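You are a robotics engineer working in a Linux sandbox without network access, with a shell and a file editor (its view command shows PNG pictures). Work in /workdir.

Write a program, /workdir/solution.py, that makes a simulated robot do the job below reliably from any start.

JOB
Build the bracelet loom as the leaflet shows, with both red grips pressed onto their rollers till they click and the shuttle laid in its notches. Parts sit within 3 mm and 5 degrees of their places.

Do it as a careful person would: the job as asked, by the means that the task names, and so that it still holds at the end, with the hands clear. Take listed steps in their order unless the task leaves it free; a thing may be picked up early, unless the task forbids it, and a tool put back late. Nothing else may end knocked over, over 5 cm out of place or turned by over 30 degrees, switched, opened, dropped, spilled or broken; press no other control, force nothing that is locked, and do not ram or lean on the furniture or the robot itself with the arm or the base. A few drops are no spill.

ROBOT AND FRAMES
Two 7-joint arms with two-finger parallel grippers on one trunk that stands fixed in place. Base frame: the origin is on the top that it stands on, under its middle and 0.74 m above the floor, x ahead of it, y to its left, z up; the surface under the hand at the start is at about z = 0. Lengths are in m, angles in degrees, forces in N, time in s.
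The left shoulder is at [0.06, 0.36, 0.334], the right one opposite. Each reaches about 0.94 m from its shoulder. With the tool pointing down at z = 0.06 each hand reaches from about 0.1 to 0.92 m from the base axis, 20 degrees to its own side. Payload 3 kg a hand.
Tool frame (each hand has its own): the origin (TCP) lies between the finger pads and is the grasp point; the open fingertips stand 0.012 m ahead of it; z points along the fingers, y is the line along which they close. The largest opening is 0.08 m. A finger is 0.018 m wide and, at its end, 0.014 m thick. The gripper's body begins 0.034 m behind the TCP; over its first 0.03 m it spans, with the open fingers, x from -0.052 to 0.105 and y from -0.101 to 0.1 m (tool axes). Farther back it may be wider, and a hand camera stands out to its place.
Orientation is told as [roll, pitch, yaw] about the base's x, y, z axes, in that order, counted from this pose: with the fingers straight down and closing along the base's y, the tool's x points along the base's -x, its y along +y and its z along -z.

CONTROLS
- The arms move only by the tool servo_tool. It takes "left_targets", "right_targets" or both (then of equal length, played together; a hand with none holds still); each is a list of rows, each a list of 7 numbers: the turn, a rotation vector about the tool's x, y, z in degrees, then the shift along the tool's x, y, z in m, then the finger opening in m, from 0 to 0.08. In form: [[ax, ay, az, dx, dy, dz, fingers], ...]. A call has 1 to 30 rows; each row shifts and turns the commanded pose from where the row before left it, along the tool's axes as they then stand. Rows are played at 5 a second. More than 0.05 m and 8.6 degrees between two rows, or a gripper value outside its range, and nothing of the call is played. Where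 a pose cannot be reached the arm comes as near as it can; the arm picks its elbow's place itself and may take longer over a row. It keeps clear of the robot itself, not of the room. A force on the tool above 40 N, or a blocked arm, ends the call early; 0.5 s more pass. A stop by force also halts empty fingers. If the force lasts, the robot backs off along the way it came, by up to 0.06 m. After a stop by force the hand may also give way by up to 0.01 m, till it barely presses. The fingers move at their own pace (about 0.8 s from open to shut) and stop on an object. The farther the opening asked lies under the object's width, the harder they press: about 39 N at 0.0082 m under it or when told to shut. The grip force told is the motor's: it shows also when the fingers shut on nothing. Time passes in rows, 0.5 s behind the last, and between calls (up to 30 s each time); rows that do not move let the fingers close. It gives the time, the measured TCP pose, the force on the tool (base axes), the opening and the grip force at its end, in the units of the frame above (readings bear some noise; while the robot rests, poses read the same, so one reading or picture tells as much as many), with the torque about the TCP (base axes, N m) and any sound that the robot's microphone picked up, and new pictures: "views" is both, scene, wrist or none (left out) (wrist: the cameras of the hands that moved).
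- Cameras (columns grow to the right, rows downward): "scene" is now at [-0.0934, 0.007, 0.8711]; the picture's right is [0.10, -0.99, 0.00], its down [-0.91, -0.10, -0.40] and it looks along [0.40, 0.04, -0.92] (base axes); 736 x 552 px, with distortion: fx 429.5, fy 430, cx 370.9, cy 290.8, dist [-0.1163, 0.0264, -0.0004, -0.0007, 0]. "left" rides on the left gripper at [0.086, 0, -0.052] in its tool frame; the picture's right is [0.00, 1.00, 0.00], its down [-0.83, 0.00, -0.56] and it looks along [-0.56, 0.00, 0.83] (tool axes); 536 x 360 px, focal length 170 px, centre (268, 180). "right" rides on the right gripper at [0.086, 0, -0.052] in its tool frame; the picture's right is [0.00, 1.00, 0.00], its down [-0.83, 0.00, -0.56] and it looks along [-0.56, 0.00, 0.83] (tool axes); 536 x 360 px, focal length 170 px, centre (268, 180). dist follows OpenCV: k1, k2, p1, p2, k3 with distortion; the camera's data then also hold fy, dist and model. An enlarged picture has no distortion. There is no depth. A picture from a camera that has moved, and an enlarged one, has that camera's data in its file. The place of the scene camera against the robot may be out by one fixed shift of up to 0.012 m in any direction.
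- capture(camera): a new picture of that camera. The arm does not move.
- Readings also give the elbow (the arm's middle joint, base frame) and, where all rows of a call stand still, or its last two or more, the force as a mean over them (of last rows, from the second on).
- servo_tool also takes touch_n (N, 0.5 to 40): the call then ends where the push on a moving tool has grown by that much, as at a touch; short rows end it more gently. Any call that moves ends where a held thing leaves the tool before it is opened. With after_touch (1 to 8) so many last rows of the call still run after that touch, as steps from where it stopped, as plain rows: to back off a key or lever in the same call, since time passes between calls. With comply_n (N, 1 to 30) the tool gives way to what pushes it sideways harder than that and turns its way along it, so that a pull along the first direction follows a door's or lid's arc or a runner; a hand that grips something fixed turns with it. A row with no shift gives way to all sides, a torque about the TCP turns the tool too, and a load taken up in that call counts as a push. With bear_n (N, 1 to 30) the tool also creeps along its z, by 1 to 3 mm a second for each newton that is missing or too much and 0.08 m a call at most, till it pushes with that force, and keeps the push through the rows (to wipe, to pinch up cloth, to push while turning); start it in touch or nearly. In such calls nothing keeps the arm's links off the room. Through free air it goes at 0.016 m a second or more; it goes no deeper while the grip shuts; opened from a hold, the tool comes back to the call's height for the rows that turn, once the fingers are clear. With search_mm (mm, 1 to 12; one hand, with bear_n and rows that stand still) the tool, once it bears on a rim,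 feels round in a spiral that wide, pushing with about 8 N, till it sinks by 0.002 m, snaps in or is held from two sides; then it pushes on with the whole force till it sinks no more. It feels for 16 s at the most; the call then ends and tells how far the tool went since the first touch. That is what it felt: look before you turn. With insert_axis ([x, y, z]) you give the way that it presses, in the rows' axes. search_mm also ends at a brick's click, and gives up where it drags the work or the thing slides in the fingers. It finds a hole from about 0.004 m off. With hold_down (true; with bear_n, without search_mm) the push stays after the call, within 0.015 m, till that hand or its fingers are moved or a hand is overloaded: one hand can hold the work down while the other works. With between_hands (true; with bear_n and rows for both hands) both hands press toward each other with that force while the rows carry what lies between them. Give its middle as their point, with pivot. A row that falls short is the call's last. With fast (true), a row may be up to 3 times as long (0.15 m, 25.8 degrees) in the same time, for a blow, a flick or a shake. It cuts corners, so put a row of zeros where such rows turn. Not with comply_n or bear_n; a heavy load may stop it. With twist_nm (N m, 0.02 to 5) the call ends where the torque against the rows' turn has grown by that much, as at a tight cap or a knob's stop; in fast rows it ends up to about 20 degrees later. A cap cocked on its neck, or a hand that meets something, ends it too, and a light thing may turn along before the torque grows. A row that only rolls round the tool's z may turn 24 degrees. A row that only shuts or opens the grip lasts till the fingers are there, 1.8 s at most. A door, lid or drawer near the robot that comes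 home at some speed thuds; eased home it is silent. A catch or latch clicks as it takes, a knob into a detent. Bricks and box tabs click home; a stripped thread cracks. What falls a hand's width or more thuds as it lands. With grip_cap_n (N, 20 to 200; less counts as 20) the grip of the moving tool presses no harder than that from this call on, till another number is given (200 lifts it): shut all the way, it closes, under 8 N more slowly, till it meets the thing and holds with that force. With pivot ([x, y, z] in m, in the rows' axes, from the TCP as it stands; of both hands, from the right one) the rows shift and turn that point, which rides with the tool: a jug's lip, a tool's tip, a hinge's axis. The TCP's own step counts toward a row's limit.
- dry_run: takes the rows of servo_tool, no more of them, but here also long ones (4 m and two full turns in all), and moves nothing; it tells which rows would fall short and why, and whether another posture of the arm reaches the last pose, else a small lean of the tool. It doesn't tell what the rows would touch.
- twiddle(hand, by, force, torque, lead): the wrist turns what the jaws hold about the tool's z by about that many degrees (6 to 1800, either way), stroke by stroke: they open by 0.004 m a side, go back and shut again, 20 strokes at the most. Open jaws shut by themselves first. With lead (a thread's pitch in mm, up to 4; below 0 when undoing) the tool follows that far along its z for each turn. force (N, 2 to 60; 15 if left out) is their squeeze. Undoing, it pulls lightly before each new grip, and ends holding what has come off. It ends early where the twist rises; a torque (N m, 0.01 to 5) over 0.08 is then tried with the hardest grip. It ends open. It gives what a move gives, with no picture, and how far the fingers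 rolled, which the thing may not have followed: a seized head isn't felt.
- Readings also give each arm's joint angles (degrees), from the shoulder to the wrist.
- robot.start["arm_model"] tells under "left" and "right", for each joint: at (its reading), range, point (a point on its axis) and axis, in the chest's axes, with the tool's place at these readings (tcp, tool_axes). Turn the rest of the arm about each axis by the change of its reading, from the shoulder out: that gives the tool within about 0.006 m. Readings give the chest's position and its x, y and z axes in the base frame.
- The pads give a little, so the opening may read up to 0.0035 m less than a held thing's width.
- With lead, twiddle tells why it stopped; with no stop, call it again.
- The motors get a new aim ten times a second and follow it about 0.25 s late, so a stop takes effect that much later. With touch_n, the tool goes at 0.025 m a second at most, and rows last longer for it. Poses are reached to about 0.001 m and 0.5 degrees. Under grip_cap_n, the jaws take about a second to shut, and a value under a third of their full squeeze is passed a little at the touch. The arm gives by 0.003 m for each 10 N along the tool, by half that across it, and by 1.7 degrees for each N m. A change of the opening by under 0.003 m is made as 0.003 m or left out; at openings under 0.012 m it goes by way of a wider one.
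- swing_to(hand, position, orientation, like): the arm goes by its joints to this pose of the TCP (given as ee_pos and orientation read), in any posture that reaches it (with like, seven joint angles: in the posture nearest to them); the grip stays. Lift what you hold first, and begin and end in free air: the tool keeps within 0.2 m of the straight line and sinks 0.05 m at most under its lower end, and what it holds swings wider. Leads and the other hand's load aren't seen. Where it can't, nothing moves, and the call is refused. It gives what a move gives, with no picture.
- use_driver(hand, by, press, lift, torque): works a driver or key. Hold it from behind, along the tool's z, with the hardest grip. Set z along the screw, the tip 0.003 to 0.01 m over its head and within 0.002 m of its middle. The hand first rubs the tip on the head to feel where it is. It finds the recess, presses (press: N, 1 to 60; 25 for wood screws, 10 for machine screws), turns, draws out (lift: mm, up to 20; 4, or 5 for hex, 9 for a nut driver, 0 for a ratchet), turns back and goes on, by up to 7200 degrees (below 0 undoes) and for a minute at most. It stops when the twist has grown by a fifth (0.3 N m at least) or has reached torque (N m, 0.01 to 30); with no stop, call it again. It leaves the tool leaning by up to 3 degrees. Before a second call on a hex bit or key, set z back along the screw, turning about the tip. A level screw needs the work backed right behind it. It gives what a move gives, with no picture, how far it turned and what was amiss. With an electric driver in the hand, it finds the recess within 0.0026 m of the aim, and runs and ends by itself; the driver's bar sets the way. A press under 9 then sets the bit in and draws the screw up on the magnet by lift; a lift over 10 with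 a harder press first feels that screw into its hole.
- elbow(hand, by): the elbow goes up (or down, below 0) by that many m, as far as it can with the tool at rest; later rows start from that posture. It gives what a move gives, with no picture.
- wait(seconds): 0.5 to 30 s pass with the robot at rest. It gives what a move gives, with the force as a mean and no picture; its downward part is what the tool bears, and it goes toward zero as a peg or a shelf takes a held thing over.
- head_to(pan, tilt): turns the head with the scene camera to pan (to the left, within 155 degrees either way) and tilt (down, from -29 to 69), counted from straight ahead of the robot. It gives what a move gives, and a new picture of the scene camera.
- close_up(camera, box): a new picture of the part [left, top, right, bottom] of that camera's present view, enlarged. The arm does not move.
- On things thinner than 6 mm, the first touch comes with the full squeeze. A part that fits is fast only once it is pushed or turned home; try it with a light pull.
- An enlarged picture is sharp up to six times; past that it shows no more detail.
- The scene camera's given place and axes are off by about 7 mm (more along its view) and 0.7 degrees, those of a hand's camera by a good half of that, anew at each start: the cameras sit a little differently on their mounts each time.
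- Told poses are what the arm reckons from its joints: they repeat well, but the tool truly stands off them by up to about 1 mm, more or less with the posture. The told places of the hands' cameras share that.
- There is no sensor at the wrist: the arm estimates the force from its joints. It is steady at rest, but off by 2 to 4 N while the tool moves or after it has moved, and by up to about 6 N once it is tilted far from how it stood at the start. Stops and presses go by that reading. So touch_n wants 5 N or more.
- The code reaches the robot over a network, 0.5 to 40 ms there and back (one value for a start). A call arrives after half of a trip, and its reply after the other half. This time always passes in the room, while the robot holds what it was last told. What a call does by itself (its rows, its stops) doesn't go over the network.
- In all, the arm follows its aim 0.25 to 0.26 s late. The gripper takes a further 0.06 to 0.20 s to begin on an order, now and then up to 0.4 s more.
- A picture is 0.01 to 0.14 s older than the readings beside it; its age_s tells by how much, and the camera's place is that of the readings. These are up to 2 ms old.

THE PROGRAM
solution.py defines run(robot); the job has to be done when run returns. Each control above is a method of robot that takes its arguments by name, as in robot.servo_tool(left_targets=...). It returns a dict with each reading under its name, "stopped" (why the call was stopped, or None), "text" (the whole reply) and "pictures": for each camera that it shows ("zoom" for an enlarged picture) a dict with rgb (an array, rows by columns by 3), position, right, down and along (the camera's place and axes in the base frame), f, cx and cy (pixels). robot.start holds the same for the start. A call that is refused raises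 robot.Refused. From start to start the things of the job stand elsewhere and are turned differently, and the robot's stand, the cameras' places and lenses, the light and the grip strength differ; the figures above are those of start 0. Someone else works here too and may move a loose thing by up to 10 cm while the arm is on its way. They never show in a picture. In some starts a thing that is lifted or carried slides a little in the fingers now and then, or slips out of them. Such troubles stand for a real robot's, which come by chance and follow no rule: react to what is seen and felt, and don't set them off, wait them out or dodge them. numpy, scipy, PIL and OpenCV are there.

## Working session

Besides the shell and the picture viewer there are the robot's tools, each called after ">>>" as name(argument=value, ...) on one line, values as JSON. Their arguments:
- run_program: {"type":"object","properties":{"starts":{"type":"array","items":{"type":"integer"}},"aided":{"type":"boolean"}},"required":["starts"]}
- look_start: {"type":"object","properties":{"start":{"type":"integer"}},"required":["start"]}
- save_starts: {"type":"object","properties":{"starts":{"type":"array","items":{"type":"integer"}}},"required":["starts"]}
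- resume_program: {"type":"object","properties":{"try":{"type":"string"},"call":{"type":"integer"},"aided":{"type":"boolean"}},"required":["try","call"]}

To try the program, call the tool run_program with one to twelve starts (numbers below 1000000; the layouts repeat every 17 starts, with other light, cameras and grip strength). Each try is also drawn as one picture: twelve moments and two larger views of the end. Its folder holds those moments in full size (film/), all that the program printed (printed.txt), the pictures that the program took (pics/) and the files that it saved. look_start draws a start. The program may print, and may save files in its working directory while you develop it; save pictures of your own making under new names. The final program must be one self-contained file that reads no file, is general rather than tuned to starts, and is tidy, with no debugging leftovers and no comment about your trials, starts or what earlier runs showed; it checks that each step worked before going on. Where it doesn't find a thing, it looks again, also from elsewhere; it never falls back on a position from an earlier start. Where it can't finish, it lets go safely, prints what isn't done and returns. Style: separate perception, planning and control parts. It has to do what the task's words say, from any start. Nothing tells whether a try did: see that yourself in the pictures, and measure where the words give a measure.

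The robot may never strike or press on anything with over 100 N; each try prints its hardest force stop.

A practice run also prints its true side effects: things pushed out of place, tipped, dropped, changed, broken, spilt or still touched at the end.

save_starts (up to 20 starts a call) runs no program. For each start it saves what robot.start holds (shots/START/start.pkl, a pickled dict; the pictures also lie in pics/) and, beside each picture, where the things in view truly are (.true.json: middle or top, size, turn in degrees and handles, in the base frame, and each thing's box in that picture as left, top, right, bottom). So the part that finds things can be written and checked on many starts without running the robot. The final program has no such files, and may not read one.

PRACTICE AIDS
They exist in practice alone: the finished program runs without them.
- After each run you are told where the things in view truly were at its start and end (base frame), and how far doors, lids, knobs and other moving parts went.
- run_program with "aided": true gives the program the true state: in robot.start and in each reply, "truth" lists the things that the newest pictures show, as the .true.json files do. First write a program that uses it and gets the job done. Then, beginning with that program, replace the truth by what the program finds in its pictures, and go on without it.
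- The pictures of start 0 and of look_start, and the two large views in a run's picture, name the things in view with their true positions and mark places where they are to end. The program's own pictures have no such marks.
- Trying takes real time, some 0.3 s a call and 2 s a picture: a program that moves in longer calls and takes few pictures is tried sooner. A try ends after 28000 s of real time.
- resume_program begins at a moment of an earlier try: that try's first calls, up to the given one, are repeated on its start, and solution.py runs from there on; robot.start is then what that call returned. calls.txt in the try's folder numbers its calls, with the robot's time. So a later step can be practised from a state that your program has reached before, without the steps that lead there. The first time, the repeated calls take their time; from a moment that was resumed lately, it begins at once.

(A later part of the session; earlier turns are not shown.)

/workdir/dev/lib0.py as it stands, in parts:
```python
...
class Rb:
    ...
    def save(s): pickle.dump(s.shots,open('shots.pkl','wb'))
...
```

```bash
cd /workdir; cat dev/p3_planning.py
```

```text
# ======================================================================================
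# Planning
# ======================================================================================

HOVER = 0.07
PARKED = np.array([-12.0, -35.0, 0.0, 140.0, 0.0, 75.0, -45.0])
AMPLE = 0.03
ROOMY = np.array([0.028, 0.02])
CLEARING = np.array([0.42, 0.0])


class Setback(Exception):
    """A step did not work; it may work after another look."""


def gap(solids, obstacles):
    """The least distance between two sets of posed shapes, counted up to AMPLE."""
    least = AMPLE
    for (a, pose_a), (b, pose_b) in itertools.product(solids, obstacles):
        offset = pose_a[:3, 3] - pose_b[:3, 3]
        if offset @ offset > (a.radius + b.radius + AMPLE) ** 2:
            continue
        relative = inverse(pose_b) @ pose_a
        corners = apply(relative, a.corners)
        if max((corners.min(axis=0) - b.high).max(), (b.low - corners.max(axis=0)).max()) > least:
            continue
        for one, other, pose in ((a, b, relative), (b, a, inverse(relative))):
            points = apply(pose, one.probes)
            points = points[((points > other.low - least) & (points < other.high + least)).all(axis=1)]
            if len(points):
                least = min(least, other.distance(points).min())
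        if least < 0:
            break
    return least


def lowest(solids):
    return min(apply(pose, shape.corners)[:, 2].min() for shape, pose in solids)


def lean(tool):
    """The angle between the fingers and straight down."""
    return np.degrees(np.arccos(np.clip(-tool[2, 2], -1, 1)))


def hand_solids(tool):
    return [(PALM, tool), (CAMERA_BODY, tool)]


def discomfort(joints):
    """A cost for postures that are near a joint's end, twisted, stretched or folded up."""
    room = np.minimum(joints - JOINT_LOW, JOINT_HIGH - joints)
    cramped = 3 * ramp(room, np.array([30, 25, 30, 10, 30, 15, 30]), 0) ** 2 + 1e3 * (room < 2.5)
    twisted = (joints / np.array([110, 130, 110, np.inf, 130, np.inf, np.inf])) ** 2
    elbow = joints[..., 3]
    stretched = 3 * ramp(elbow, 65, 30) ** 2 + 1e3 * (elbow < 36)
    folded = 3 * ramp(elbow - 9 * ramp(abs(joints[..., 2]), 60, 10), 160, 168)
    return (cramped + twisted).sum(axis=-1) + stretched + folded


def nearest_posture(hand, tool, joints, within=45):
    options = postures(hand, tool)
    options = options[(discomfort(options) < 1e3) & (np.abs(options - joints).max(axis=1) < within)]
    return min(options, key=lambda option: np.linalg.norm(option - joints), default=None)


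def look_pose(target, yaw, tilt, distance):
    """A tool pose whose camera sees the target a little above the fingers."""
    tool = turn("z", yaw) @ FINGERS_DOWN @ turn("y", tilt)
    return moved(tool, target - apply(tool @ HAND_CAMERA, distance * np.array([0, -0.15, 0.99])))


@dataclass
class Station:
    """A tool pose to work at, and the posture above it from which it is reached."""
    tool: np.ndarray
    joints: np.ndarray
    hover_joints: np.ndarray
    opening: float
    cost: float


class Room:
    """What one arm has to keep clear of: things on the table, the robot and its other arm."""

    def __init__(self, hand, things, other_joints=PARKED, other_opening=WIDEST):
        self.hand, self.things = hand, things
        frames = joint_frames(OTHER[hand], other_joints)
        self.other_balls = arm_balls(OTHER[hand], frames)
        self.robot = [(TRUNK, np.eye(4)), *hand_solids(frames[-1]),
                      *finger_solids(frames[-1], other_opening)]
        self._stations = {}

    def gripper_gap(self, tool, opening, load=()):
        """Clearance of the gripper, and of a load posed in the tool's frame, from the things."""
        solids = hand_solids(tool) + finger_solids(tool, opening)
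        solids += [(shape, tool @ pose) for shape, pose in load]
        height = lowest(solids)
        return height if height < 0 else min(height, gap(solids, self.things))

    def arm_gap(self, joints, opening, load=()):
        """Clearance of the links from everything, and of the gripper from the robot."""
        frames = joint_frames(self.hand, joints)
        balls, tool = arm_balls(self.hand, frames), frames[-1]
        radii = BALL_RADII[:, None] + BALL_RADII
        own = np.linalg.norm(balls[:, None] - balls, axis=-1) - radii
        other = np.linalg.norm(balls[:, None] - self.other_balls, axis=-1) - radii
        links, sizes = balls[ELBOW_BALLS], BALL_RADII[ELBOW_BALLS]
        gaps = [own[WRIST_BALLS, STAND_BALLS].min(), other.min(), (links[:, 2] - sizes).min()]
        for shape, pose in self.things + self.robot:
            gaps.append(self._ball_gap(shape, pose, links, sizes))
        solids = hand_solids(tool) + finger_solids(tool, opening)
        solids += [(shape, tool @ pose) for shape, pose in load]
        before_wrist = slice(WRIST_BALLS.start - 1)
        around = np.vstack([balls[before_wrist], self.other_balls])
        for shape, pose in solids:
            gaps.append(self._ball_gap(shape, pose, around, np.r_[BALL_RADII[before_wrist], BALL_RADII]))
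        return min(*gaps, gap(solids, self.robot))

    @staticmethod
    def _ball_gap(shape, pose, centres, radii):
        local = apply(inverse(pose), centres)
        rough = np.linalg.norm(local - local.clip(shape.low, shape.high), axis=1) - radii
        if rough.min() > AMPLE:
            return AMPLE
        return np.maximum(rough, shape.distance(local) - radii).min()

    def clear_postures(self, tool, opening, load=(), margin=0.008, tries=8):
        """Postures at a tool pose that touch nothing, the easiest first."""
        options = postures(self.hand, tool)
        costs = discomfort(options)
        for _ in range(tries):
            if not len(costs) or costs.min() >= 1e3:
                return
            joints = options[costs.argmin()]
            costs[np.abs(options - joints).max(axis=1) < 20] = np.inf
            if self.arm_gap(joints, opening, load) >= margin:
                yield joints

    def free_posture(self, tool, opening=WIDEST, load=()):
        if self.gripper_gap(tool, opening, load) < 0.02:
            return None
        return next(self.clear_postures(tool, opening, load, margin=0.02), None)

    def station(self, tool, width, entry=(0, 0, 0)):
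        """A way to take or leave a thing of some width at a tool pose, or None.

        The tool comes straight down to the pose shifted by entry, and goes on from there.
        """
        key = (*(tool[:3].ravel() * 2000).round(), width, *entry)
        if key not in self._stations:
            self._stations[key] = self._find_station(tool, width, np.array(entry))
        return self._stations[key]

    def _find_station(self, tool, width, entry):
        way = [tool] + [moved(tool, entry + UP * HOVER * share) for share in (0, 0.3, 0.6, 1)]
        if lowest(hand_solids(tool) + finger_solids(tool, width)) < 1.5 * MM:
            return None
        if not (discomfort(postures(self.hand, tool)) < 1e3).any():
            return None
        body_gap = gap([solid for pose in way for solid in hand_solids(pose)], self.things)
        if body_gap < 2 * MM:
            return None
        for spare, margin in ((22, 4), (14, 3), (9, 2), (6, 0.5)):
            opening = min(WIDEST, width + spare * MM)
            if all(gap(finger_solids(pose, opening), self.things) >= margin * MM for pose in way):
                break
        else:
            return None
        for joints in self.clear_postures(tool, opening):
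            hover = nearest_posture(self.hand, way[-1], joints)
            if hover is not None and self.arm_gap(hover, opening) >= 0.008:
                tight = ramp(spare, 22, 0) + ramp(body_gap, 8 * MM, 0)
                tight += ramp(self.arm_gap(joints, opening), AMPLE, 0)
                cost = (discomfort(joints) + discomfort(hover)) / 2 + tight
                return Station(tool, joints, hover, opening, cost)
        return None

    def path(self, start, goal, opening, load=()):
        """Postures to swing through, ending with the goal, such that nothing is touched."""
        def clearances(joints):
            tool = joint_frames(self.hand, joints)[-1]
            return np.array([self.gripper_gap(tool, opening, load), self.arm_gap(joints, opening, load)])

        def is_clear(a, b):
            steps = np.linspace(stops[a], stops[b], int(np.abs(stops[b] - stops[a]).max() / 2) + 3)
            places = np.array([joint_frames(self.hand, joints)[-1][:3, 3] for joints in steps])
            bulge = np.linalg.norm(places - np.linspace(places[0], places[-1], len(steps)), axis=1)
            needed = np.minimum(needs.get(a, ROOMY), needs.get(b, ROOMY))
            return (bulge.max() < 0.14 and places[:, 2].min() > places[[0, -1], 2].min() - 0.03
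                    and all((clearances(joints) >= needed).all() for joints in steps[1:-1]))

        stops = np.array([start, goal, *(joints for joints in self._stopovers(start, goal)
                                         if (clearances(joints) >= ROOMY).all())])
        needs = {end: np.minimum(ROOMY, clearances(stops[end]) - 4 * MM) for end in (0, 1)}
        tools = np.array([joint_frames(self.hand, joints)[-1] for joints in stops])
        costs = (0.7 + np.linalg.norm(stops[:, None] - stops, axis=-1) / 100
                 + np.linalg.norm(tools[:, None, :3, 3] - tools[:, :3, 3], axis=-1) / 0.2)
        cleared = set()
        for _ in range(400):
            lengths, before = dijkstra(costs, indices=1, return_predecessors=True)
            if np.isinf(lengths[0]):
                break
            route = [0]
            while route[-1] != 1:
                route.append(before[route[-1]])
            for a, b in itertools.pairwise(route):
                if (a, b) not in cleared and not is_clear(a, b):
                    costs[a, b] = costs[b, a] = np.inf
                    break
                cleared.add((a, b))
            else:
                return stops[route[1:]]
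        raise Setback(f"no clear way for the {self.hand} arm")

    def _stopovers(self, start, goal):
        """Postures above and beside the straight way between two postures, and on the way to parking."""
        yield PARKED
        for a, b, count in ((start, goal, 6), (start, PARKED, 3), (goal, PARKED, 3)):
            ends = [joint_frames(self.hand, joints)[-1][:3, 3] for joints in (a, b)]
            for joints, place in zip(np.linspace(a, b, count), np.linspace(*ends, count)):
                tool = make_pose(joint_frames(self.hand, joints)[-1][:3, :3], place)
                inward = unit(np.r_[CLEARING - place[:2], 0])
                for up, aside in ((0.04, 0), (0.1, 0), (0.04, 0.05), (0.12, 0.09)):
                    stop = nearest_posture(self.hand, moved(tool, up * UP + aside * inward), joints)
                    if stop is not None:
                        yield stop


def plan_looks(room, target, asides, distance=0.25):
    """Postures from which a camera sees a target from different sides, each shifted by an aside."""
    chosen = []
    for aside in asides:
        options = []
        for yaw, tilt in itertools.product(range(-180, 180, 30), (0, 20)):
            joints = room.free_posture(look_pose(target, yaw, tilt, distance) @ shift(y=aside))
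            if joints is not None:
                alike = sum(3 * ramp(abs((yaw - other + 180) % 360 - 180), 100, 0) for other, _ in chosen)
                options.append((discomfort(joints) + tilt / 40 + alike, yaw, joints))
        if options:
            chosen.append(min(options, key=lambda option: option[0])[1:])
    return sorted((joints for _, joints in chosen), key=lambda joints: joints[6])


def plan_watch(rooms, target, worker):
    """A posture from which a camera sees a target beside the working tool, or None."""
    options = []
    for yaw, tilt, distance in itertools.product(range(-180, 180, 20), (-35, -20, -5), (0.3, 0.36)):
        tool = look_pose(target, yaw, tilt, distance)
        sight = unit(target - (tool @ HAND_CAMERA)[:3, 3])
        options.append((10 * distance - 4 * abs(sight @ worker[:3, 1]), tool))
    for _, tool in sorted(options, key=lambda option: option[0]):
        joints = rooms[0].free_posture(tool)
        if joints is not None and all(room.arm_gap(joints, WIDEST) > 0.025 for room in rooms):
            return joints
    return None


@dataclass
class Transfer:
    """How one hand takes a part and where it leaves it; grasp is the tool's pose on the part."""
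    hand: str
    grasp: np.ndarray
    width: float
    pick: Station
    place: Station
    cost: float


def is_workable(tool):
    return lean(tool) < 62 and abs(tool[2, 1]) < 0.55


def lean_cost(tool):
    return (lean(tool) / 30) ** 2 + 4 * tool[2, 1] ** 2


GRASPS = {}


def grasps_of(kind):
    """Every pinch of a kind at every tilt at which the hand stays clear of the part itself."""
    if kind not in GRASPS:
        found = {}
        for pinch, tilt, flip in itertools.product(kind.pinches, turns("y", 24), turns("z", 2)):
            grasp = pinch.pose @ tilt @ flip
            if gap(hand_solids(grasp), [(kind.shape, np.eye(4))]) > 6 * MM:
                for twin in kind.twins:
                    key = tuple((twin @ grasp * 2000).round().ravel())
                    found.setdefault(key, Pinch(twin @ grasp, pinch.width, pinch.cost))
        GRASPS[kind] = list(found.values())
    return GRASPS[kind]


def plan_place(room, kind, grasp, width, goals, entry=(0, 0, 0)):
    """The easiest station at which a part, held in this way, gets to one of the goal poses."""
    tools = [goal @ twin @ grasp for goal in goals for twin in kind.twins]
    stations = [room.station(tool, width, entry) for tool in tools if is_workable(tool)]
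    return min(filter(None, stations), key=lambda s: s.cost + lean_cost(s.tool), default=None)


def plan_transfer(rooms, kind, pose, goals, entry=(0, 0, 0), avoid=()):
    """The easiest way for one of the hands to bring a part from its pose to a goal, or None.

    avoid lists hands and tool poses at which taking the part has already failed.
    """
    best = None
    options = [(grasp.cost + lean_cost(pose @ grasp.pose), grasp)
               for grasp in grasps_of(kind) if is_workable(pose @ grasp.pose)]
    for (cost, grasp), room in itertools.product(sorted(options, key=lambda o: o[0]), rooms):
        if best and cost + 1 > best.cost:
            break
        tool = pose @ grasp.pose
        cost += sum(3 for hand, failed in avoid
                    if hand == room.hand and np.less(separation(tool, failed), (0.02, 20)).all())
        place = plan_place(room, kind, grasp.pose, grasp.width, goals, entry)
        if not place or best and cost + place.cost + lean_cost(place.tool) > best.cost:
            continue
        pick = room.station(tool, grasp.width)
        if pick:
            cost += pick.cost + place.cost + lean_cost(place.tool)
            if not best or cost < best.cost:
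                best = Transfer(room.hand, grasp.pose, grasp.width, pick, place, cost)
    return best


def plan_backing(hand, things, roller, press):
    """A station at which a hand holds a seated roller while the other presses a grip on."""
    rooms = [Room(hand, things, joints, press.opening) for joints in (press.joints, press.hover_joints)]
    best = None
    for x, tilt, flip in itertools.product((-15, -5), (0, 15, 30), (0, 180)):
        tool = roller @ shift(x * MM, 0, 3 * MM) @ turn("y", -tilt) @ turn("x", 180) @ turn("z", flip)
        station = rooms[0].station(tool, ROLLER.pinches[0].width)
        if station and min(room.arm_gap(joints, station.opening) for room in rooms
                           for joints in (station.joints, station.hover_joints)) > 0.012:
            station.cost += flip / 120
            best = station if not best or station.cost < best.cost else best
    return best
```

```bash
cd /workdir; cat dev/p4_control.py dev/p5_job.py dev/zdebug.py dev/offline.py dev/common.py dev/e5.py dev/t_plan.py emb.py mont.py
```

```text
# ======================================================================================
# Control
# ======================================================================================

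STRIDE = 0.03
TOUCH = 7
CONVINCING = 0.45


class Rig:
    """The robot's controls in terms of poses, with its latest readings."""

    def __init__(self, robot):
        self.robot, self.reading = robot, robot.start
        self.aims = {hand: self.tool(hand) for hand in HANDS}
        self.finger_aims = {hand: min(WIDEST, self.opening(hand)) for hand in HANDS}

    def tool(self, hand):
        rotation = Rotation.from_euler("xyz", self.reading[f"{hand}_orientation"], degrees=True)
        return make_pose(rotation.as_matrix(), self.reading[f"{hand}_ee_pos"]) @ FINGERS_DOWN

    def joints(self, hand):
        return np.array(self.reading[f"{hand}_joint angles"])

    def opening(self, hand):
        return self.reading[f"{hand}_finger_gap"]

    def force(self, hand):
        return np.array(self.reading[f"{hand}_force"])

    def state(self):
        return RobotState(*({hand: read(hand) for hand in HANDS}
                            for read in (self.joints, self.tool, self.opening)))

    def _call(self, control, **arguments):
        try:
            reply = getattr(self.robot, control)(**arguments)
        except self.robot.Refused as refusal:
            raise Setback(f"{control} was refused: {refusal}") from refusal
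        if "left_ee_pos" in reply:
            self.reading = reply
        return reply

    def picture(self, camera, window=None):
        if window is None:
            return self._call("capture", camera=camera)["pictures"][camera]
        return self._call("close_up", camera=camera, box=window)["pictures"]["zoom"]

    def rest(self):
        self._call("wait", seconds=0.5)

    def _rows(self, hand, poses):
        twists = [to_twist(inverse(a) @ b) for a, b in itertools.pairwise([self.aims[hand], *poses])]
        return [[*np.degrees(twist[3:]).tolist(), *twist[:3].tolist(), float(self.finger_aims[hand])]
                for twist in twists]

    def _steps(self, hand, poses, stride):
        steps = []
        for start, end in itertools.pairwise([self.aims[hand], *poses]):
            distance, angle = separation(start, end)
            count = 1 + int(max(distance / stride, angle / 7))
            steps += [between(start, end, (k + 1) / count) for k in range(count)]
        return steps

    def play(self, hand, *poses, stride=STRIDE, **options):
        """Moves a tool in straight lines through poses; returns why it stopped early, if it did."""
        steps = self._steps(hand, poses, stride)
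        for first in range(0, len(steps), 30):
            rows = {f"{hand}_targets": self._rows(hand, steps[first:first + 30])}
            stopped = self._call("servo_tool", **rows, **options)["stopped"]
            strayed = separation(self.tool(hand), steps[first:first + 30][-1])[0] > 0.012
            if stopped or strayed or "bear_n" in options:
                self.aims[hand] = self.tool(hand)
            else:
                self.aims[hand] = steps[first:first + 30][-1]
            if stopped or strayed and "bear_n" not in options:
                return stopped or "out of reach"
        return None

    def glide(self, hand, *poses, **options):
        """Moves through free air."""
        stopped = self.play(hand, *poses, **options)
        if stopped:
            raise Setback(f"the {hand} hand was stopped: {stopped}")

    def settle(self, hand, pose):
        """Brings a tool to rest at a pose in free air, as exactly as the joints allow."""
        self.glide(hand, pose, pose, pose)
        for _ in range(2):
            distance, angle = separation(self.tool(hand), pose)
            if distance < 1.0 * MM and angle < 0.6:
                break
            self.aims[hand] = between(self.aims[hand], self.tool(hand), 0.6)
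            self.glide(hand, pose, pose)

    def can_reach(self, hand, *poses):
        rows = self._rows(hand, self._steps(hand, poses, STRIDE)[:30])
        return "short" not in self._call("dry_run", **{f"{hand}_targets": rows})["text"]

    def fingers(self, hand, opening):
        """Opens or shuts the fingers and waits until they stand still."""
        if opening == self.finger_aims[hand]:
            return
        self.finger_aims[hand] = opening
        for _ in range(3):
            before = self.opening(hand)
            self.play(hand, self.aims[hand], self.aims[hand])
            if min(abs(self.opening(hand) - width) for width in (before, opening)) < 0.5 * MM:
                return

    def swing(self, hand, joints):
        """Turns the joints evenly to a posture; where that is refused, leads the tool the same way."""
        tool = joint_frames(hand, joints)[-1]
        angles = Rotation.from_matrix((tool @ FINGERS_DOWN)[:3, :3]).as_euler("xyz", degrees=True)
        try:
            reply = self._call("swing_to", hand=hand, position=tool[:3, 3].tolist(),
                               orientation=angles.tolist(), like=joints.tolist())
        except Setback:
            count = int(np.abs(joints - self.joints(hand)).max() / 6) + 3
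            way = np.linspace(self.joints(hand), joints, count)[1:]
            self.glide(hand, *(joint_frames(hand, step)[-1] for step in way))
            return
        self.aims[hand] = self.tool(hand) if reply["stopped"] else tool
        if reply["stopped"]:
            raise Setback(f"the {hand} arm was stopped: {reply['stopped']}")


class Arms:
    """Moves the arms about without touching anything."""

    def __init__(self, rig, world):
        self.rig, self.world = rig, world

    def things(self, hand, *without):
        tools = self.rig.state().tools
        return [(body.shape, body.pose(tools))
                for body in self.world.bodies(self.world.held(hand), *without)]

    def room(self, hand, *without, other_joints=None):
        """The room of an arm, with the other arm where it is now unless its joints are given."""
        other = OTHER[hand]
        other_joints = self.rig.joints(other) if other_joints is None else other_joints
        return Room(hand, self.things(hand, *without), other_joints, self.rig.opening(other))

    def travel(self, hand, joints):
        rig, part = self.rig, self.world.held(hand)
        load = [(part.shape, self.world.in_hand(hand))] if part else []
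        for stop in self.room(hand).path(rig.joints(hand), joints, rig.opening(hand), load):
            rig.swing(hand, stop)

    def park(self, *hands):
        for hand in hands:
            if np.abs(self.rig.joints(hand) - PARKED).max() > 8:
                self.travel(hand, PARKED)

    def rise(self, hand, height):
        tool = self.rig.aims[hand]
        if tool[2, 3] < height:
            self.rig.play(hand, moved(tool, UP * (height - tool[2, 3])))


class Lookout:
    """Takes pictures and keeps the world up to date with them."""

    def __init__(self, rig, arms, world):
        self.rig, self.arms, self.world = rig, arms, world
        self.pictures = dict(rig.reading["pictures"])
        self.casts = {camera: table_chroma(shot["rgb"]) for camera, shot in self.pictures.items()}
        self.mounts = {camera: Correction() for camera in self.pictures}

    def view(self, camera, points=None):
        """A new picture, enlarged round some points if they are given."""
        window, state, mount = None, self.rig.state(), self.mounts[camera]
        if points is not None:
            pose = told_pose(self.pictures[camera], camera, state) @ mount.local
            window = window_round(self.pictures[camera], apply(inverse(pose), points))
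        return View(self.rig.picture(camera, window), camera, mount, self.casts[camera], state)

    def view_from(self, hand, joints, points=None):
        self.arms.travel(hand, joints)
        self.rig.rest()
        return self.view(hand, points)

    def find_leaflet(self, view):
        search = ColourSearch(view, LEAFLET, [])
        hits = [search.best_turn(view.project(np.array([x, y, 0.13])), 35, np.eye(4), (-98, -90, -82))
                for x in (0.5, 0.6) for y in np.linspace(-0.3, 0.3, 5)]
        boards = [Body(LEAFLET.shape, pose) for _, pose in hits]
        for board in boards:
            fit([view], [board], {board: (20, 20, 6, 0.5, 0.5, 5)}, reaches=COARSE + FINE[:1])
        return max(boards, key=lambda board: agreement([view], board))

    def calibrate(self):
        """Finds the base, and from its edges how each camera sits on its mount."""
        world, scene = self.world, self.view("scene")
        hits = ColourSearch(scene, BASE, []).candidates()
        if not hits:
            raise Setback("the base is not in view")
        world.furniture = [self.find_leaflet(scene), Body(UNSURVEYED, np.eye(4))]
        base, views = Body(BASE.shape, hits[0][1]), []
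        around = padded(BASE.shape, base.local, 0.035)
        for hand in HANDS:
            looks = plan_looks(self.arms.room(hand), around.mean(axis=0), (-0.12, 0.12, 0))
            views += [self.view_from(hand, joints, around) for joints in looks]
            self.arms.park(hand)
        spreads = {base: (20, 20, 0.01, 0.01, 0.01, 5), **{self.mounts[h]: HAND_MOUNT for h in HANDS}}
        fit(views, [base], spreads, reaches=(30 * MM, *COARSE, *FINE[:2]))
        fit(views, [base], {**spreads, **{view.play: ARM_PLAY for view in views}})
        scene = self.view("scene", around)
        _, seen = ColourSearch(scene, BASE, []).slide(base.local, int(0.045 * scene.scale(around[0])))
        scene.mount.local = inverse(scene.told) @ moved(scene.pose(), (base.local - seen)[:3, 3])
        fit([scene], [base], {scene.mount: SCENE_MOUNT})
        scores = [agreement([view], base) for view in views + [scene]]
        log("cal", np.array(scores), tw(base.local), {c: tw(m.local) for c, m in self.mounts.items()})
        if len(views) < 4 or min(scores) < 0.45:
            raise Setback("the cameras do not agree on the base")
        world.base, world.furniture = base, [self.find_leaflet(self.view("scene"))]

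    def missing(self):
        return [kind for kind, count in KIT
                for _ in range(count - sum(part.kind is kind for part in self.world.parts))]

    def scan(self, camera):
        """Forgets the loose parts that have gone from their places and looks for the missing ones."""
        world, overview = self.world, self.view(camera)
        for part in world.loose():
            if ColourSearch(overview, part.kind, world.bodies(part, *world.rests)).is_gone(part.local):
                log("gone", part.kind.name)
                world.forget(part)
        for kind in self.missing():
            others = world.bodies(*world.rests)
            for _, pose in ColourSearch(overview, kind, others).candidates()[:3]:
                close = self.view(camera, padded(kind.shape, pose, 0.02))
                score, pose = world.identify(close, kind, apply(pose, kind.shape.middle), 0.012, others)
                log("found", kind.name, round(score, 2), tw(pose))
                if score > CONVINCING:
                    world.add(Part(kind, pose))
                    break

    def confirm(self, part, hand):
        """Measures a loose part anew with a hand's camera."""
        world, view = self.world, self.view(hand, padded(part.shape, part.local, 0.02))
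        score, pose = world.try_lying(view, part.kind, part.local, world.bodies(part))
        log("confirm", part.kind.name, round(score, 2), tw(inverse(part.local) @ pose))
        part.local = pose
        show([view], [part], world)
        if score < CONVINCING:
            world.forget(part)
            raise Setback(f"the {part.kind.name} is not where it was")

    def measure_held(self, hand, cameras, points):
        """Measures how a part sits in a hand and where the loom stands."""
        world = self.world
        views = [self.view(camera, points) for camera in cameras]
        world.base.local = levelled(world.base.local)
        before = world.base.local
        world.measure(views, {world.base: ON_TABLE, world.holds[hand]: IN_HAND})
        scores = [[agreement([view], body, world.bodies()) for view in views] for body in (world.held(hand), world.base)]
        log("held", np.array(scores).ravel(), "hold", tw(world.holds[hand].local), "base", tw(inverse(before) @ world.base.local), "play", tw(views[-1].play.local)[:3])
        show(views, [world.held(hand), world.base, *world.seated()], world)


# ======================================================================================
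# The job
# ======================================================================================

class Builder:
    def __init__(self, robot):
        self.rig, self.world = Rig(robot), World()
        self.arms = Arms(self.rig, self.world)
        self.eyes = Lookout(self.rig, self.arms, self.world)

    def prepare(self):
        for hand in HANDS:
            self.arms.rise(hand, 0.36)
        self.arms.park(*HANDS)
        self.eyes.calibrate()
        self.eyes.scan("scene")

    def take(self, part, transfer):
        rig, hand = self.rig, transfer.hand
        rig.fingers(hand, transfer.pick.opening)
        self.arms.travel(hand, transfer.pick.hover_joints)
        rig.rest()
        self.eyes.confirm(part, hand)
        tool = part.local @ transfer.grasp
        rig.settle(hand, moved(tool, 0.035 * UP))
        self.eyes.confirm(part, hand)
        tool = part.local @ transfer.grasp
        rig.glide(hand, moved(tool, 0.033 * UP), tool, touch_n=TOUCH)
        rig.settle(hand, tool)
        miss = to_twist(inverse(tool) @ rig.tool(hand)) * (1, 0, 1, 0, 1, 0)
        rig.fingers(hand, 0)
        if abs(rig.opening(hand) + MM - transfer.width) > 3.5 * MM:
            raise Setback(f"the fingers did not close on the {part.kind.name}")
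        self.world.grab(hand, part, inverse(transfer.grasp @ from_twist(miss)))
        rig.glide(hand, moved(tool, HOVER * UP), stride=0.012)

    def poise(self, hand, seat, station, depth, watch=True):
        rig, world, arms = self.rig, self.world, self.arms
        part, other = world.held(hand), OTHER[hand]
        arms.travel(hand, station.hover_joints)
        seat = nearest_twin(part.kind, seat, inverse(world.base.local) @ part.pose(rig.state().tools))
        cameras = [hand]
        if watch:
            rooms = [arms.room(other, other_joints=q) for q in (station.joints, station.hover_joints)]
            joints = plan_watch(rooms, apply(world.base.local @ seat, part.shape.middle), station.tool)
            if joints is not None:
                rig.fingers(other, WIDEST)
                arms.travel(other, joints)
                cameras.append(other)
        rig.rest()
        for height in (0.012, 0.003, 0.002):
            points = np.vstack([padded(part.shape, pose, 0.025) for pose in (world.base.local @ seat, part.pose(rig.state().tools))])
            self.eyes.measure_held(hand, cameras, points)
            tool = world.base.local @ seat @ inverse(world.in_hand(hand))
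            rig.settle(hand, moved(tool, (depth + height) * UP))
            log("poise err", tw(inverse(moved(tool, (depth + height) * UP)) @ rig.tool(hand)))
        return tool


# ---- dev only ----
import pickle as _pk, time as _time, traceback as _tb
from PIL import Image as _Image
np.set_printoptions(suppress=True,linewidth=250,precision=3)
_LOG=open('log.txt','w'); _T0=_time.time(); _N=[0,0]
def log(*a): print(*a,file=_LOG,flush=True)
def tw(T): t=to_twist(T); return np.r_[t[:3]*1000,np.degrees(t[3:])].round(2)
_call0=Rig._call
def _call(self,control,**k):
    _N[0]+=1
    try: r=_call0(self,control,**k)
    except Setback as e: log(f'  #{_N[0]}',control,'REFUSED',e); raise
    h=k.get('hand') or ('left' if 'left_targets' in k else 'right' if 'right_targets' in k else None)
    o={a:b for a,b in k.items() if not a.endswith('targets') and a not in('hand','position','orientation','like')}
    extra={a:b for a,b in r.items() if not a.startswith(('left_','right_','chest','head ','left joints','right joints')) and a not in('stopped','text','time_s','pictures','truth','taken')}
    if h and 'left_ee_pos' in r:
        log(f'  #{_N[0]} t{r["time_s"]}',control,h,len(k.get(h+'_targets',[])),o or '',r[h+'_ee_pos'],r[h+'_orientation'],'F',r[h+'_force'],'M',r[h+'_ft_torque'],'g',r[h+'_finger_gap'],'dq%.0f'%np.abs(self.joints(h)-k['like']).max() if 'like' in k else '','STOP '+r['stopped'] if r['stopped'] else '',extra or '')
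    elif extra and control!='close_up': log(f'  #{_N[0]}',control,extra)
    if r.get('truth'): self.truth=r['truth']
    return r
Rig._call=_call
_view0=View.__init__
def _view(self,picture,camera,mount,cast,state):
    _view0(self,picture,camera,mount,cast,state); _N[1]+=1; self.id=_N[1]; self.camera=camera
    p=dict(picture); p['rgb']=cv2.imencode('.jpg',p['rgb'],[cv2.IMWRITE_JPEG_QUALITY,97,cv2.IMWRITE_JPEG_SAMPLING_FACTOR,cv2.IMWRITE_JPEG_SAMPLING_FACTOR_444])[1]
    with open('views.pkl','ab') as f: _pk.dump((self.id,p,camera,mount.local,cast,vars(state)),f)
    log(f'  #{_N[0]} view',self.id,camera)
View.__init__=_view
def overlay(view,bodies,others=(),s=1.5,reach=0.001):
    im=cv2.resize(view.image.clip(0,255).astype('u1'),None,fx=s,fy=s,interpolation=cv2.INTER_CUBIC)
    for e in visible_edges([view],bodies,others):
        e.scan(reach); o,sc=e.match(np.zeros(len(e.points)))
        for p,c,r in zip(e.pixels,sc,e.rim):
            cv2.circle(im,tuple((((p+.5)*s-.5)*4).round().astype(int).tolist()),2,((0,255,0) if r else (0,255,255)) if c>(.25 if r else .12) else (255,0,0) if r else (255,128,0),-1,cv2.LINE_AA,2)
    return im
def show(views,bodies,world):
    for v in views: _Image.fromarray(overlay(v,bodies,world.bodies())).save(f'o{v.id:03d}.jpg',quality=90)
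def checkpoint(b):
    w=b.world; name=lambda p: None if p.parent is None else 'base' if p.parent is w.base else p.parent.parent
    d=dict(base=w.base.local,parts=[(p.kind.name,p.local,name(p)) for p in w.parts],rests=[(r.shape is SIDE.rest,r.local) for r in w.rests],leaf=w.furniture[0].local,
      holds={h:f.local for h,f in w.holds.items()},mounts={c:m.local for c,m in b.eyes.mounts.items()},casts=b.eyes.casts,aims=b.rig.aims,fa=b.rig.finger_aims,
      pics={c:dict(p,rgb=np.broadcast_to(np.uint8(0),p['rgb'].shape[:2]+(0,))) for c,p in b.eyes.pictures.items()},n=_N[0])
    _pk.dump(d,open(f'ck{_N[0]}.pkl','wb')); log('CHECKPOINT',_N[0])
def restore(b,d):
    w=b.world; K={k.name:k for k,_ in KIT}; w.base=Body(BASE.shape,d['base']); w.furniture=[Body(LEAFLET.shape,d['leaf'])]
    w.parts=[Part(K[k],T,None if p is None else w.base if p=='base' else w.holds[p]) for k,T,p in d['parts']]
    w.rests=[Body(SIDE.rest if s else COMB.rest,T) for s,T in d['rests']]
    for h in HANDS: w.holds[h].local=d['holds'][h]
    b.eyes.mounts={c:Correction() for c in d['mounts']}
    for c in d['mounts']: b.eyes.mounts[c].local=d['mounts'][c]
    b.eyes.casts=d['casts']; b.eyes.pictures=d['pics']; b.rig.aims=d['aims']; b.rig.finger_aims=d['fa']; _N[0]=d['n']
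#END
_look0=Lookout.__init__
def _look(self,rig,arms,world):
    if 'CK' in globals(): self.rig,self.arms,self.world=rig,arms,world
    else: _look0(self,rig,arms,world)
Lookout.__init__=_look
exec(open('/workdir/dev/common.py').read())
def log(*a): print(*a)
def show(*a): pass
_N=[0,0]
_s=open('/workdir/dev/zdebug.py').read(); exec(_s[_s.index('def restore'):_s.index('#END')] if '#END' in _s else _s[_s.index('def restore'):])
class Fake:
    def __init__(s): s.start=pickle.load(open('/workdir/shots/0/start.pkl','rb'))
def builder(ck,**joints):
    b=Builder(Fake()); restore(b,pickle.load(open(ck,'rb')))
    for h in HANDS: setq(b,h,joints.get(h,PARKED))
    return b
def setq(b,h,q):
    T=joint_frames(h,q)[-1]; r=b.rig.reading
    r[h+'_joint angles']=list(q); r[h+'_ee_pos']=T[:3,3]; r[h+'_orientation']=Rotation.from_matrix((T@FINGERS_DOWN)[:3,:3]).as_euler('xyz',degrees=True)
import pickle,json,time,sys,glob,os
for f in sorted(glob.glob('/workdir/dev/p[0-9]*.py')): exec(compile(open(f).read(),f,'exec'))
from PIL import Image
np.set_printoptions(suppress=True,linewidth=200,precision=3)
def tw(T): t=to_twist(T); return np.r_[t[:3]*1000,np.degrees(t[3:])].round(2)
def overlay(view,bodies,others=(),s=2,reach=0.001):
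    im=cv2.resize(view.image.clip(0,255).astype('u1'),None,fx=s,fy=s,interpolation=cv2.INTER_CUBIC)
    for e in visible_edges([view],bodies,others):
        e.scan(reach); o,sc=e.match(np.zeros(len(e.points)))
        for p,c,r in zip(e.pixels,sc,e.rim):
            cv2.circle(im,tuple((((p+.5)*s-.5)*4).round().astype(int).tolist()),3,((0,255,0) if r else (0,255,255)) if c>.25 else (255,0,0) if r else (255,128,0),-1,cv2.LINE_AA,2)
    return im
def grid(ims,cols,out='/tmp/a.png'):
    h=max(i.shape[0] for i in ims); w=max(i.shape[1] for i in ims); rows=-(-len(ims)//cols)
    W=np.zeros((h*rows,w*cols,3),'u1')
    for k,i in enumerate(ims): W[k//cols*h:k//cols*h+i.shape[0],k%cols*w:k%cols*w+i.shape[1]]=i
    Image.fromarray(W).save(out)
def state_of(st):
    return RobotState({h:np.array(st[h+'_joint angles']) for h in HANDS},{h:make_pose(Rotation.from_euler('xyz',st[h+'_orientation'],degrees=True).as_matrix(),st[h+'_ee_pos'])@FINGERS_DOWN for h in HANDS},{h:st[h+'_finger_gap'] for h in HANDS})
def truth_of(s):
    T={}
    for c in ['scene','left','right']:
        for t in json.load(open(f'/workdir/shots/{s}/pics/000_{c}.true.json'))['things']: T[(t['name'],tuple(t['centre']))]=t
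    return list(T.values())
def load_views(run):
    out={}
    with open(run+'/views.pkl','rb') as f:
        while True:
            try: i,p,cam,m,cast,st=pickle.load(f)
            except EOFError: break
            out[i]=(p,cam,m,cast,st)
    return out
def mkview(rec,mounts=None):
    p,cam,m,cast,st=rec; p=dict(p,rgb=cv2.imdecode(p['rgb'],1))
    v=View(p,cam,mounts[cam] if mounts else Frame(m),cast,RobotState(**st)); v.camera=cam; return v
def run(robot):
    b=Builder(robot); rig,w=b.rig,b.world
    restore(b,CK)
    part=w.loose(SIDE)[0]; seat=SIDE_SEATS[0]
    tr=plan_transfer([b.arms.room(h,part) for h in HANDS],SIDE,part.local,[w.base.local@seat]); h=tr.hand
    b.take(part,tr); checkpoint(b)
    tool=b.poise(h,seat,tr.place,.012); checkpoint(b)
    rig.play(h,moved(tool,-.003*UP),stride=.002,touch_n=TOUCH)
    log('at',tw(inverse(tool)@rig.tool(h))); log(rig.reading['text'][:600])
exec(open('dev/common.py').read())
def layout(s):
    parts=[]; fixed=[]
    for t in truth_of(s):
        n=t['name'].split()[-1]; T=shift(*t['centre'][:2])@turn('z',t['yaw'])
        if n=='base': base=T
        elif n=='leaflet': fixed.append((LEAFLET.shape,T@shift(y=-.0965)))
        elif n!='rest':
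            k={k.name:k for k in(SIDE,ROLLER,GRIP,COMB,HEDDLE,SHUTTLE)}[n]
            if k is ROLLER: T=T@turn('z',-90)@shift(x=-.0075)
            parts.append([k,T@k.lies[0]])
            if k.rest: fixed.append((k.rest,parts[-1][1]))
    return base,parts,fixed
if __name__=='__main__':
  for s in map(int,sys.argv[1:]):
    for tw_ in BASE.twins:
        base,parts,fixed=layout(s); L=base@tw_; out=[]; t0=time.time(); done=[]
        for k,seats in((SIDE,SIDE_SEATS),(ROLLER,ROLLER_SEATS),(GRIP,[r@GRIP_ON_ROLLER for r in ROLLER_SEATS]),(COMB,COMB_SEATS),(HEDDLE,[HEDDLE_SEAT]),(SHUTTLE,[SHUTTLE_SEAT])):
            for p,se in zip([p for p in parts if p[0] is k],seats):
                things=fixed+[(BASE.shape,L)]+[(q[0].shape,q[1]) for q in parts if q is not p]
                entry=tuple(-.025*L[:3,1]) if k is GRIP else (0,0,0)
                tr=plan_transfer([Room(h,things) for h in HANDS],k,p[1],[L@se],entry)
                o=k.name[:2]+(f":{tr.hand[0]}{tr.cost:.1f}" if tr else ':XXX')
                if tr and lean(tr.pick.tool)>1: o+=f"/{lean(tr.pick.tool):.0f}"
                if k is GRIP and tr:
                    R=L@se@inverse(GRIP_ON_ROLLER)
                    b=plan_backing(OTHER[tr.hand],[t for t in things if not np.allclose(t[1],R)],R,tr.place); o+=f"+{b.cost:.1f}" if b else '+XXX'
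                out.append(o); p[1]=L@se
        print(s,f"{heading(-L[:3,1]):.0f} {time.time()-t0:.0f}s",' '.join(out),flush=True)
import sys,base64,zlib
print("import base64 as _b64, zlib as _zl\nCK=_pk.loads(_zl.decompress(_b64.b64decode(%r)))\n"%base64.b64encode(zlib.compress(open(sys.argv[1],'rb').read())).decode(),file=open('/workdir/dev/ck.py','w'))
import sys
from PIL import Image
out=sys.argv[1]; cols=int(sys.argv[2]); fs=sys.argv[3:]
ims=[Image.open(f).convert('RGB') for f in fs]
w=max(i.width for i in ims); h=max(i.height for i in ims)
rows=(len(ims)+cols-1)//cols
W=Image.new('RGB',(w*cols,h*rows))
for k,i in enumerate(ims): W.paste(i,(w*(k%cols),h*(k//cols)))
W.save(out)
```

View /workdir/start0/pics/000_scene.png

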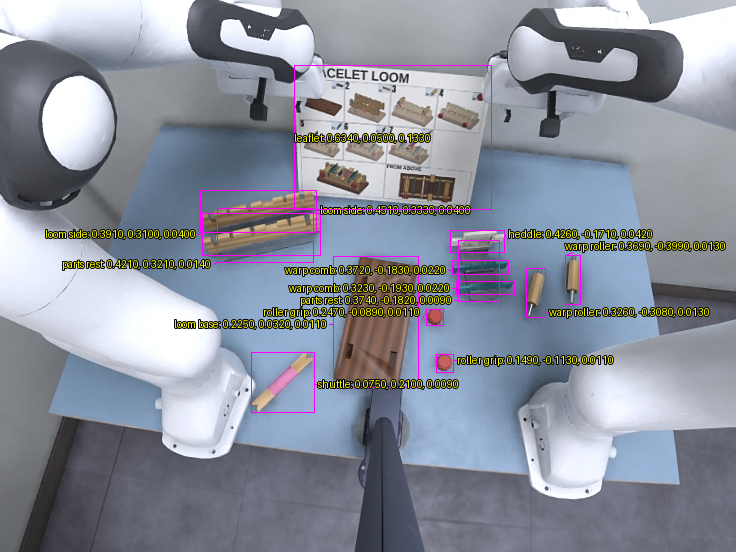

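```bash
cd /workdir; ls pics | head -30; ls runs/002_start8 runs/002_start8/pics runs/003_start0/pics runs/004_start0/pics | head -80; cat shots/0/pics/000_scene.true.json | head -c 3000
```

```text
runs/002_start8:
base.png
calls.txt
combs.png
film
film.png
grip.png
l1.png
l2.png
l3.png
l4.png
l5.png
l6.png
leaf.png
pics
printed.txt
shuttle.png
sides.png
solution.py

runs/002_start8/pics:
000_left.json
000_left.png
000_right.json
000_right.png
000_scene.json
000_scene.png
001_zoom.json
001_zoom.png
002_zoom.json
002_zoom.png
003_zoom.json
003_zoom.png
004_zoom.json
004_zoom.png
005_zoom.json
005_zoom.png
006_zoom.json
006_zoom.png
007_zoom.json
007_zoom.png
008_zoom.json
008_zoom.png
009_zoom.json
009_zoom.png
010_zoom.json
010_zoom.png
011_zoom.json
011_zoom.png
012_zoom.json
012_zoom.png

runs/003_start0/pics:
000_left.json
000_left.png
000_right.json
000_right.png
000_scene.json
000_scene.png
003_left.json
003_left.png
004_zoom.json
004_zoom.png
007_left.json
007_left.png
008_zoom.json
008_zoom.png
011_left.json
011_left.png
012_zoom.json
012_zoom.png
014_left.json
014_left.png
015_zoom.json
015_zoom.png
018_left.json
018_left.png
019_zoom.json
019_zoom.png
024_right.json
{"time_s": 0.0, "things": [{"name": "loom base", "centre": [0.225, 0.032, 0.011], "size": [0.28, 0.132, 0.022], "yaw": 176.0, "tilt": 0, "foot_top_z": [0.0, 0.022], "box": [333, 256, 418, 387]}, {"name": "loom side", "centre": [0.391, 0.31, 0.04], "size": [0.26, 0.012, 0.068], "yaw": -69.0, "tilt": 0, "foot_top_z": [0.006, 0.074], "box": [202, 213, 320, 255]}, {"name": "warp roller", "centre": [0.326, -0.308, 0.013], "size": [0.026, 0.026, 0.121], "yaw": -105.0, "tilt": 90, "foot_top_z": [0.0, 0.026], "box": [526, 268, 545, 317]}, {"name": "warp comb", "centre": [0.323, -0.193, 0.022], "size": [0.124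, 0.006, 0.032], "yaw": -78.0, "tilt": 0, "foot_top_z": [0.006, 0.038], "box": [456, 281, 514, 294]}, {"name": "loom side", "centre": [0.451, 0.333, 0.04], "size": [0.26, 0.012, 0.068], "yaw": -69.0, "tilt": 0, "foot_top_z": [0.006, 0.074], "box": [200, 190, 316, 232]}, {"name": "warp roller", "centre": [0.369, -0.399, 0.013], "size": [0.026, 0.026, 0.121], "yaw": -98.0, "tilt": 90, "foot_top_z": [0.0, 0.026], "box": [565, 255, 580, 304]}, {"name": "warp comb", "centre": [0.372, -0.183, 0.022], "size": [0.124, 0.006, 0.032], "yaw": -78.0, "tilt": 0, "foot_top_z": [0.006, 0.038], "box": [452, 260, 508, 274]}, {"name": "heddle", "centre": [0.426, -0.171, 0.042], "size": [0.12, 0.008, 0.072], "yaw": -78.0, "tilt": 0, "foot_top_z": [0.006, 0.078], "box": [450, 230, 504, 252]}, {"name": "shuttle", "centre": [0.075, 0.21, 0.009], "size": [0.15, 0.025, 0.017], "yaw": -38.0, "tilt": 0, "foot_top_z": [0.0, 0.017], "box": [251, 352, 314, 412]}, {"name": "roller grip", "centre": [0.247, -0.089, 0.011], "size": [0.034, 0.034, 0.021], "yaw": -89.0, "tilt": 0, "foot_top_z": [0.0, 0.021], "box": [426, 309, 443, 325]}, {"name": "roller grip", "centre": [0.149, -0.113, 0.011], "size": [0.034, 0.034, 0.021], "yaw": 160.0, "tilt": 0, "foot_top_z": [0.0, 0.021], "box": [436, 354, 453, 372]}, {"name": "leaflet", "centre": [0.634, 0.05, 0.133], "size": [0.42, 0.193, 0.265], "yaw": -90.0, "tilt": 0, "foot_top_z": [0.0, 0.265], "box": [294, 65, 491, 209]}, {"name": "parts rest", "centre": [0.421, 0.321, 0.014], "size": [0.21, 0.109, 0.028], "yaw": -69.0, "tilt": 0, "foot_top_z": [0.0, 0.028], "box": [217, 208, 313, 262]}, {"name": "parts rest", "centre": [0.374, -0.182, 0.009], "size": [0.066, 0.149, 0.018], "yaw": -78.0, "tilt": 0, "foot_top_z": [0.0, 0.018], "box": [458, 240, 499, 301]}]}
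```

```bash
cd /workdir; python mont.py /tmp/a.png 3 runs/002_start8/l[1-6].png; python -c "
from PIL import Image; i=Image.open('/tmp/a.png'); print(i.size); i.resize((1800,int(1800*i.height/i.width))).save('/tmp/a.png')"; cat runs/013_start20/printed.txt | head -30; ls runs/013_start20
```

```text
(2208, 1100)
calls.txt
ck52.pkl
ck65.pkl
film
film.png
log.txt
o001.jpg
o002.jpg
o003.jpg
o004.jpg
o005.jpg
o006.jpg
o007.jpg
o008.jpg
pics
printed.txt
solution.py
views.pkl
```

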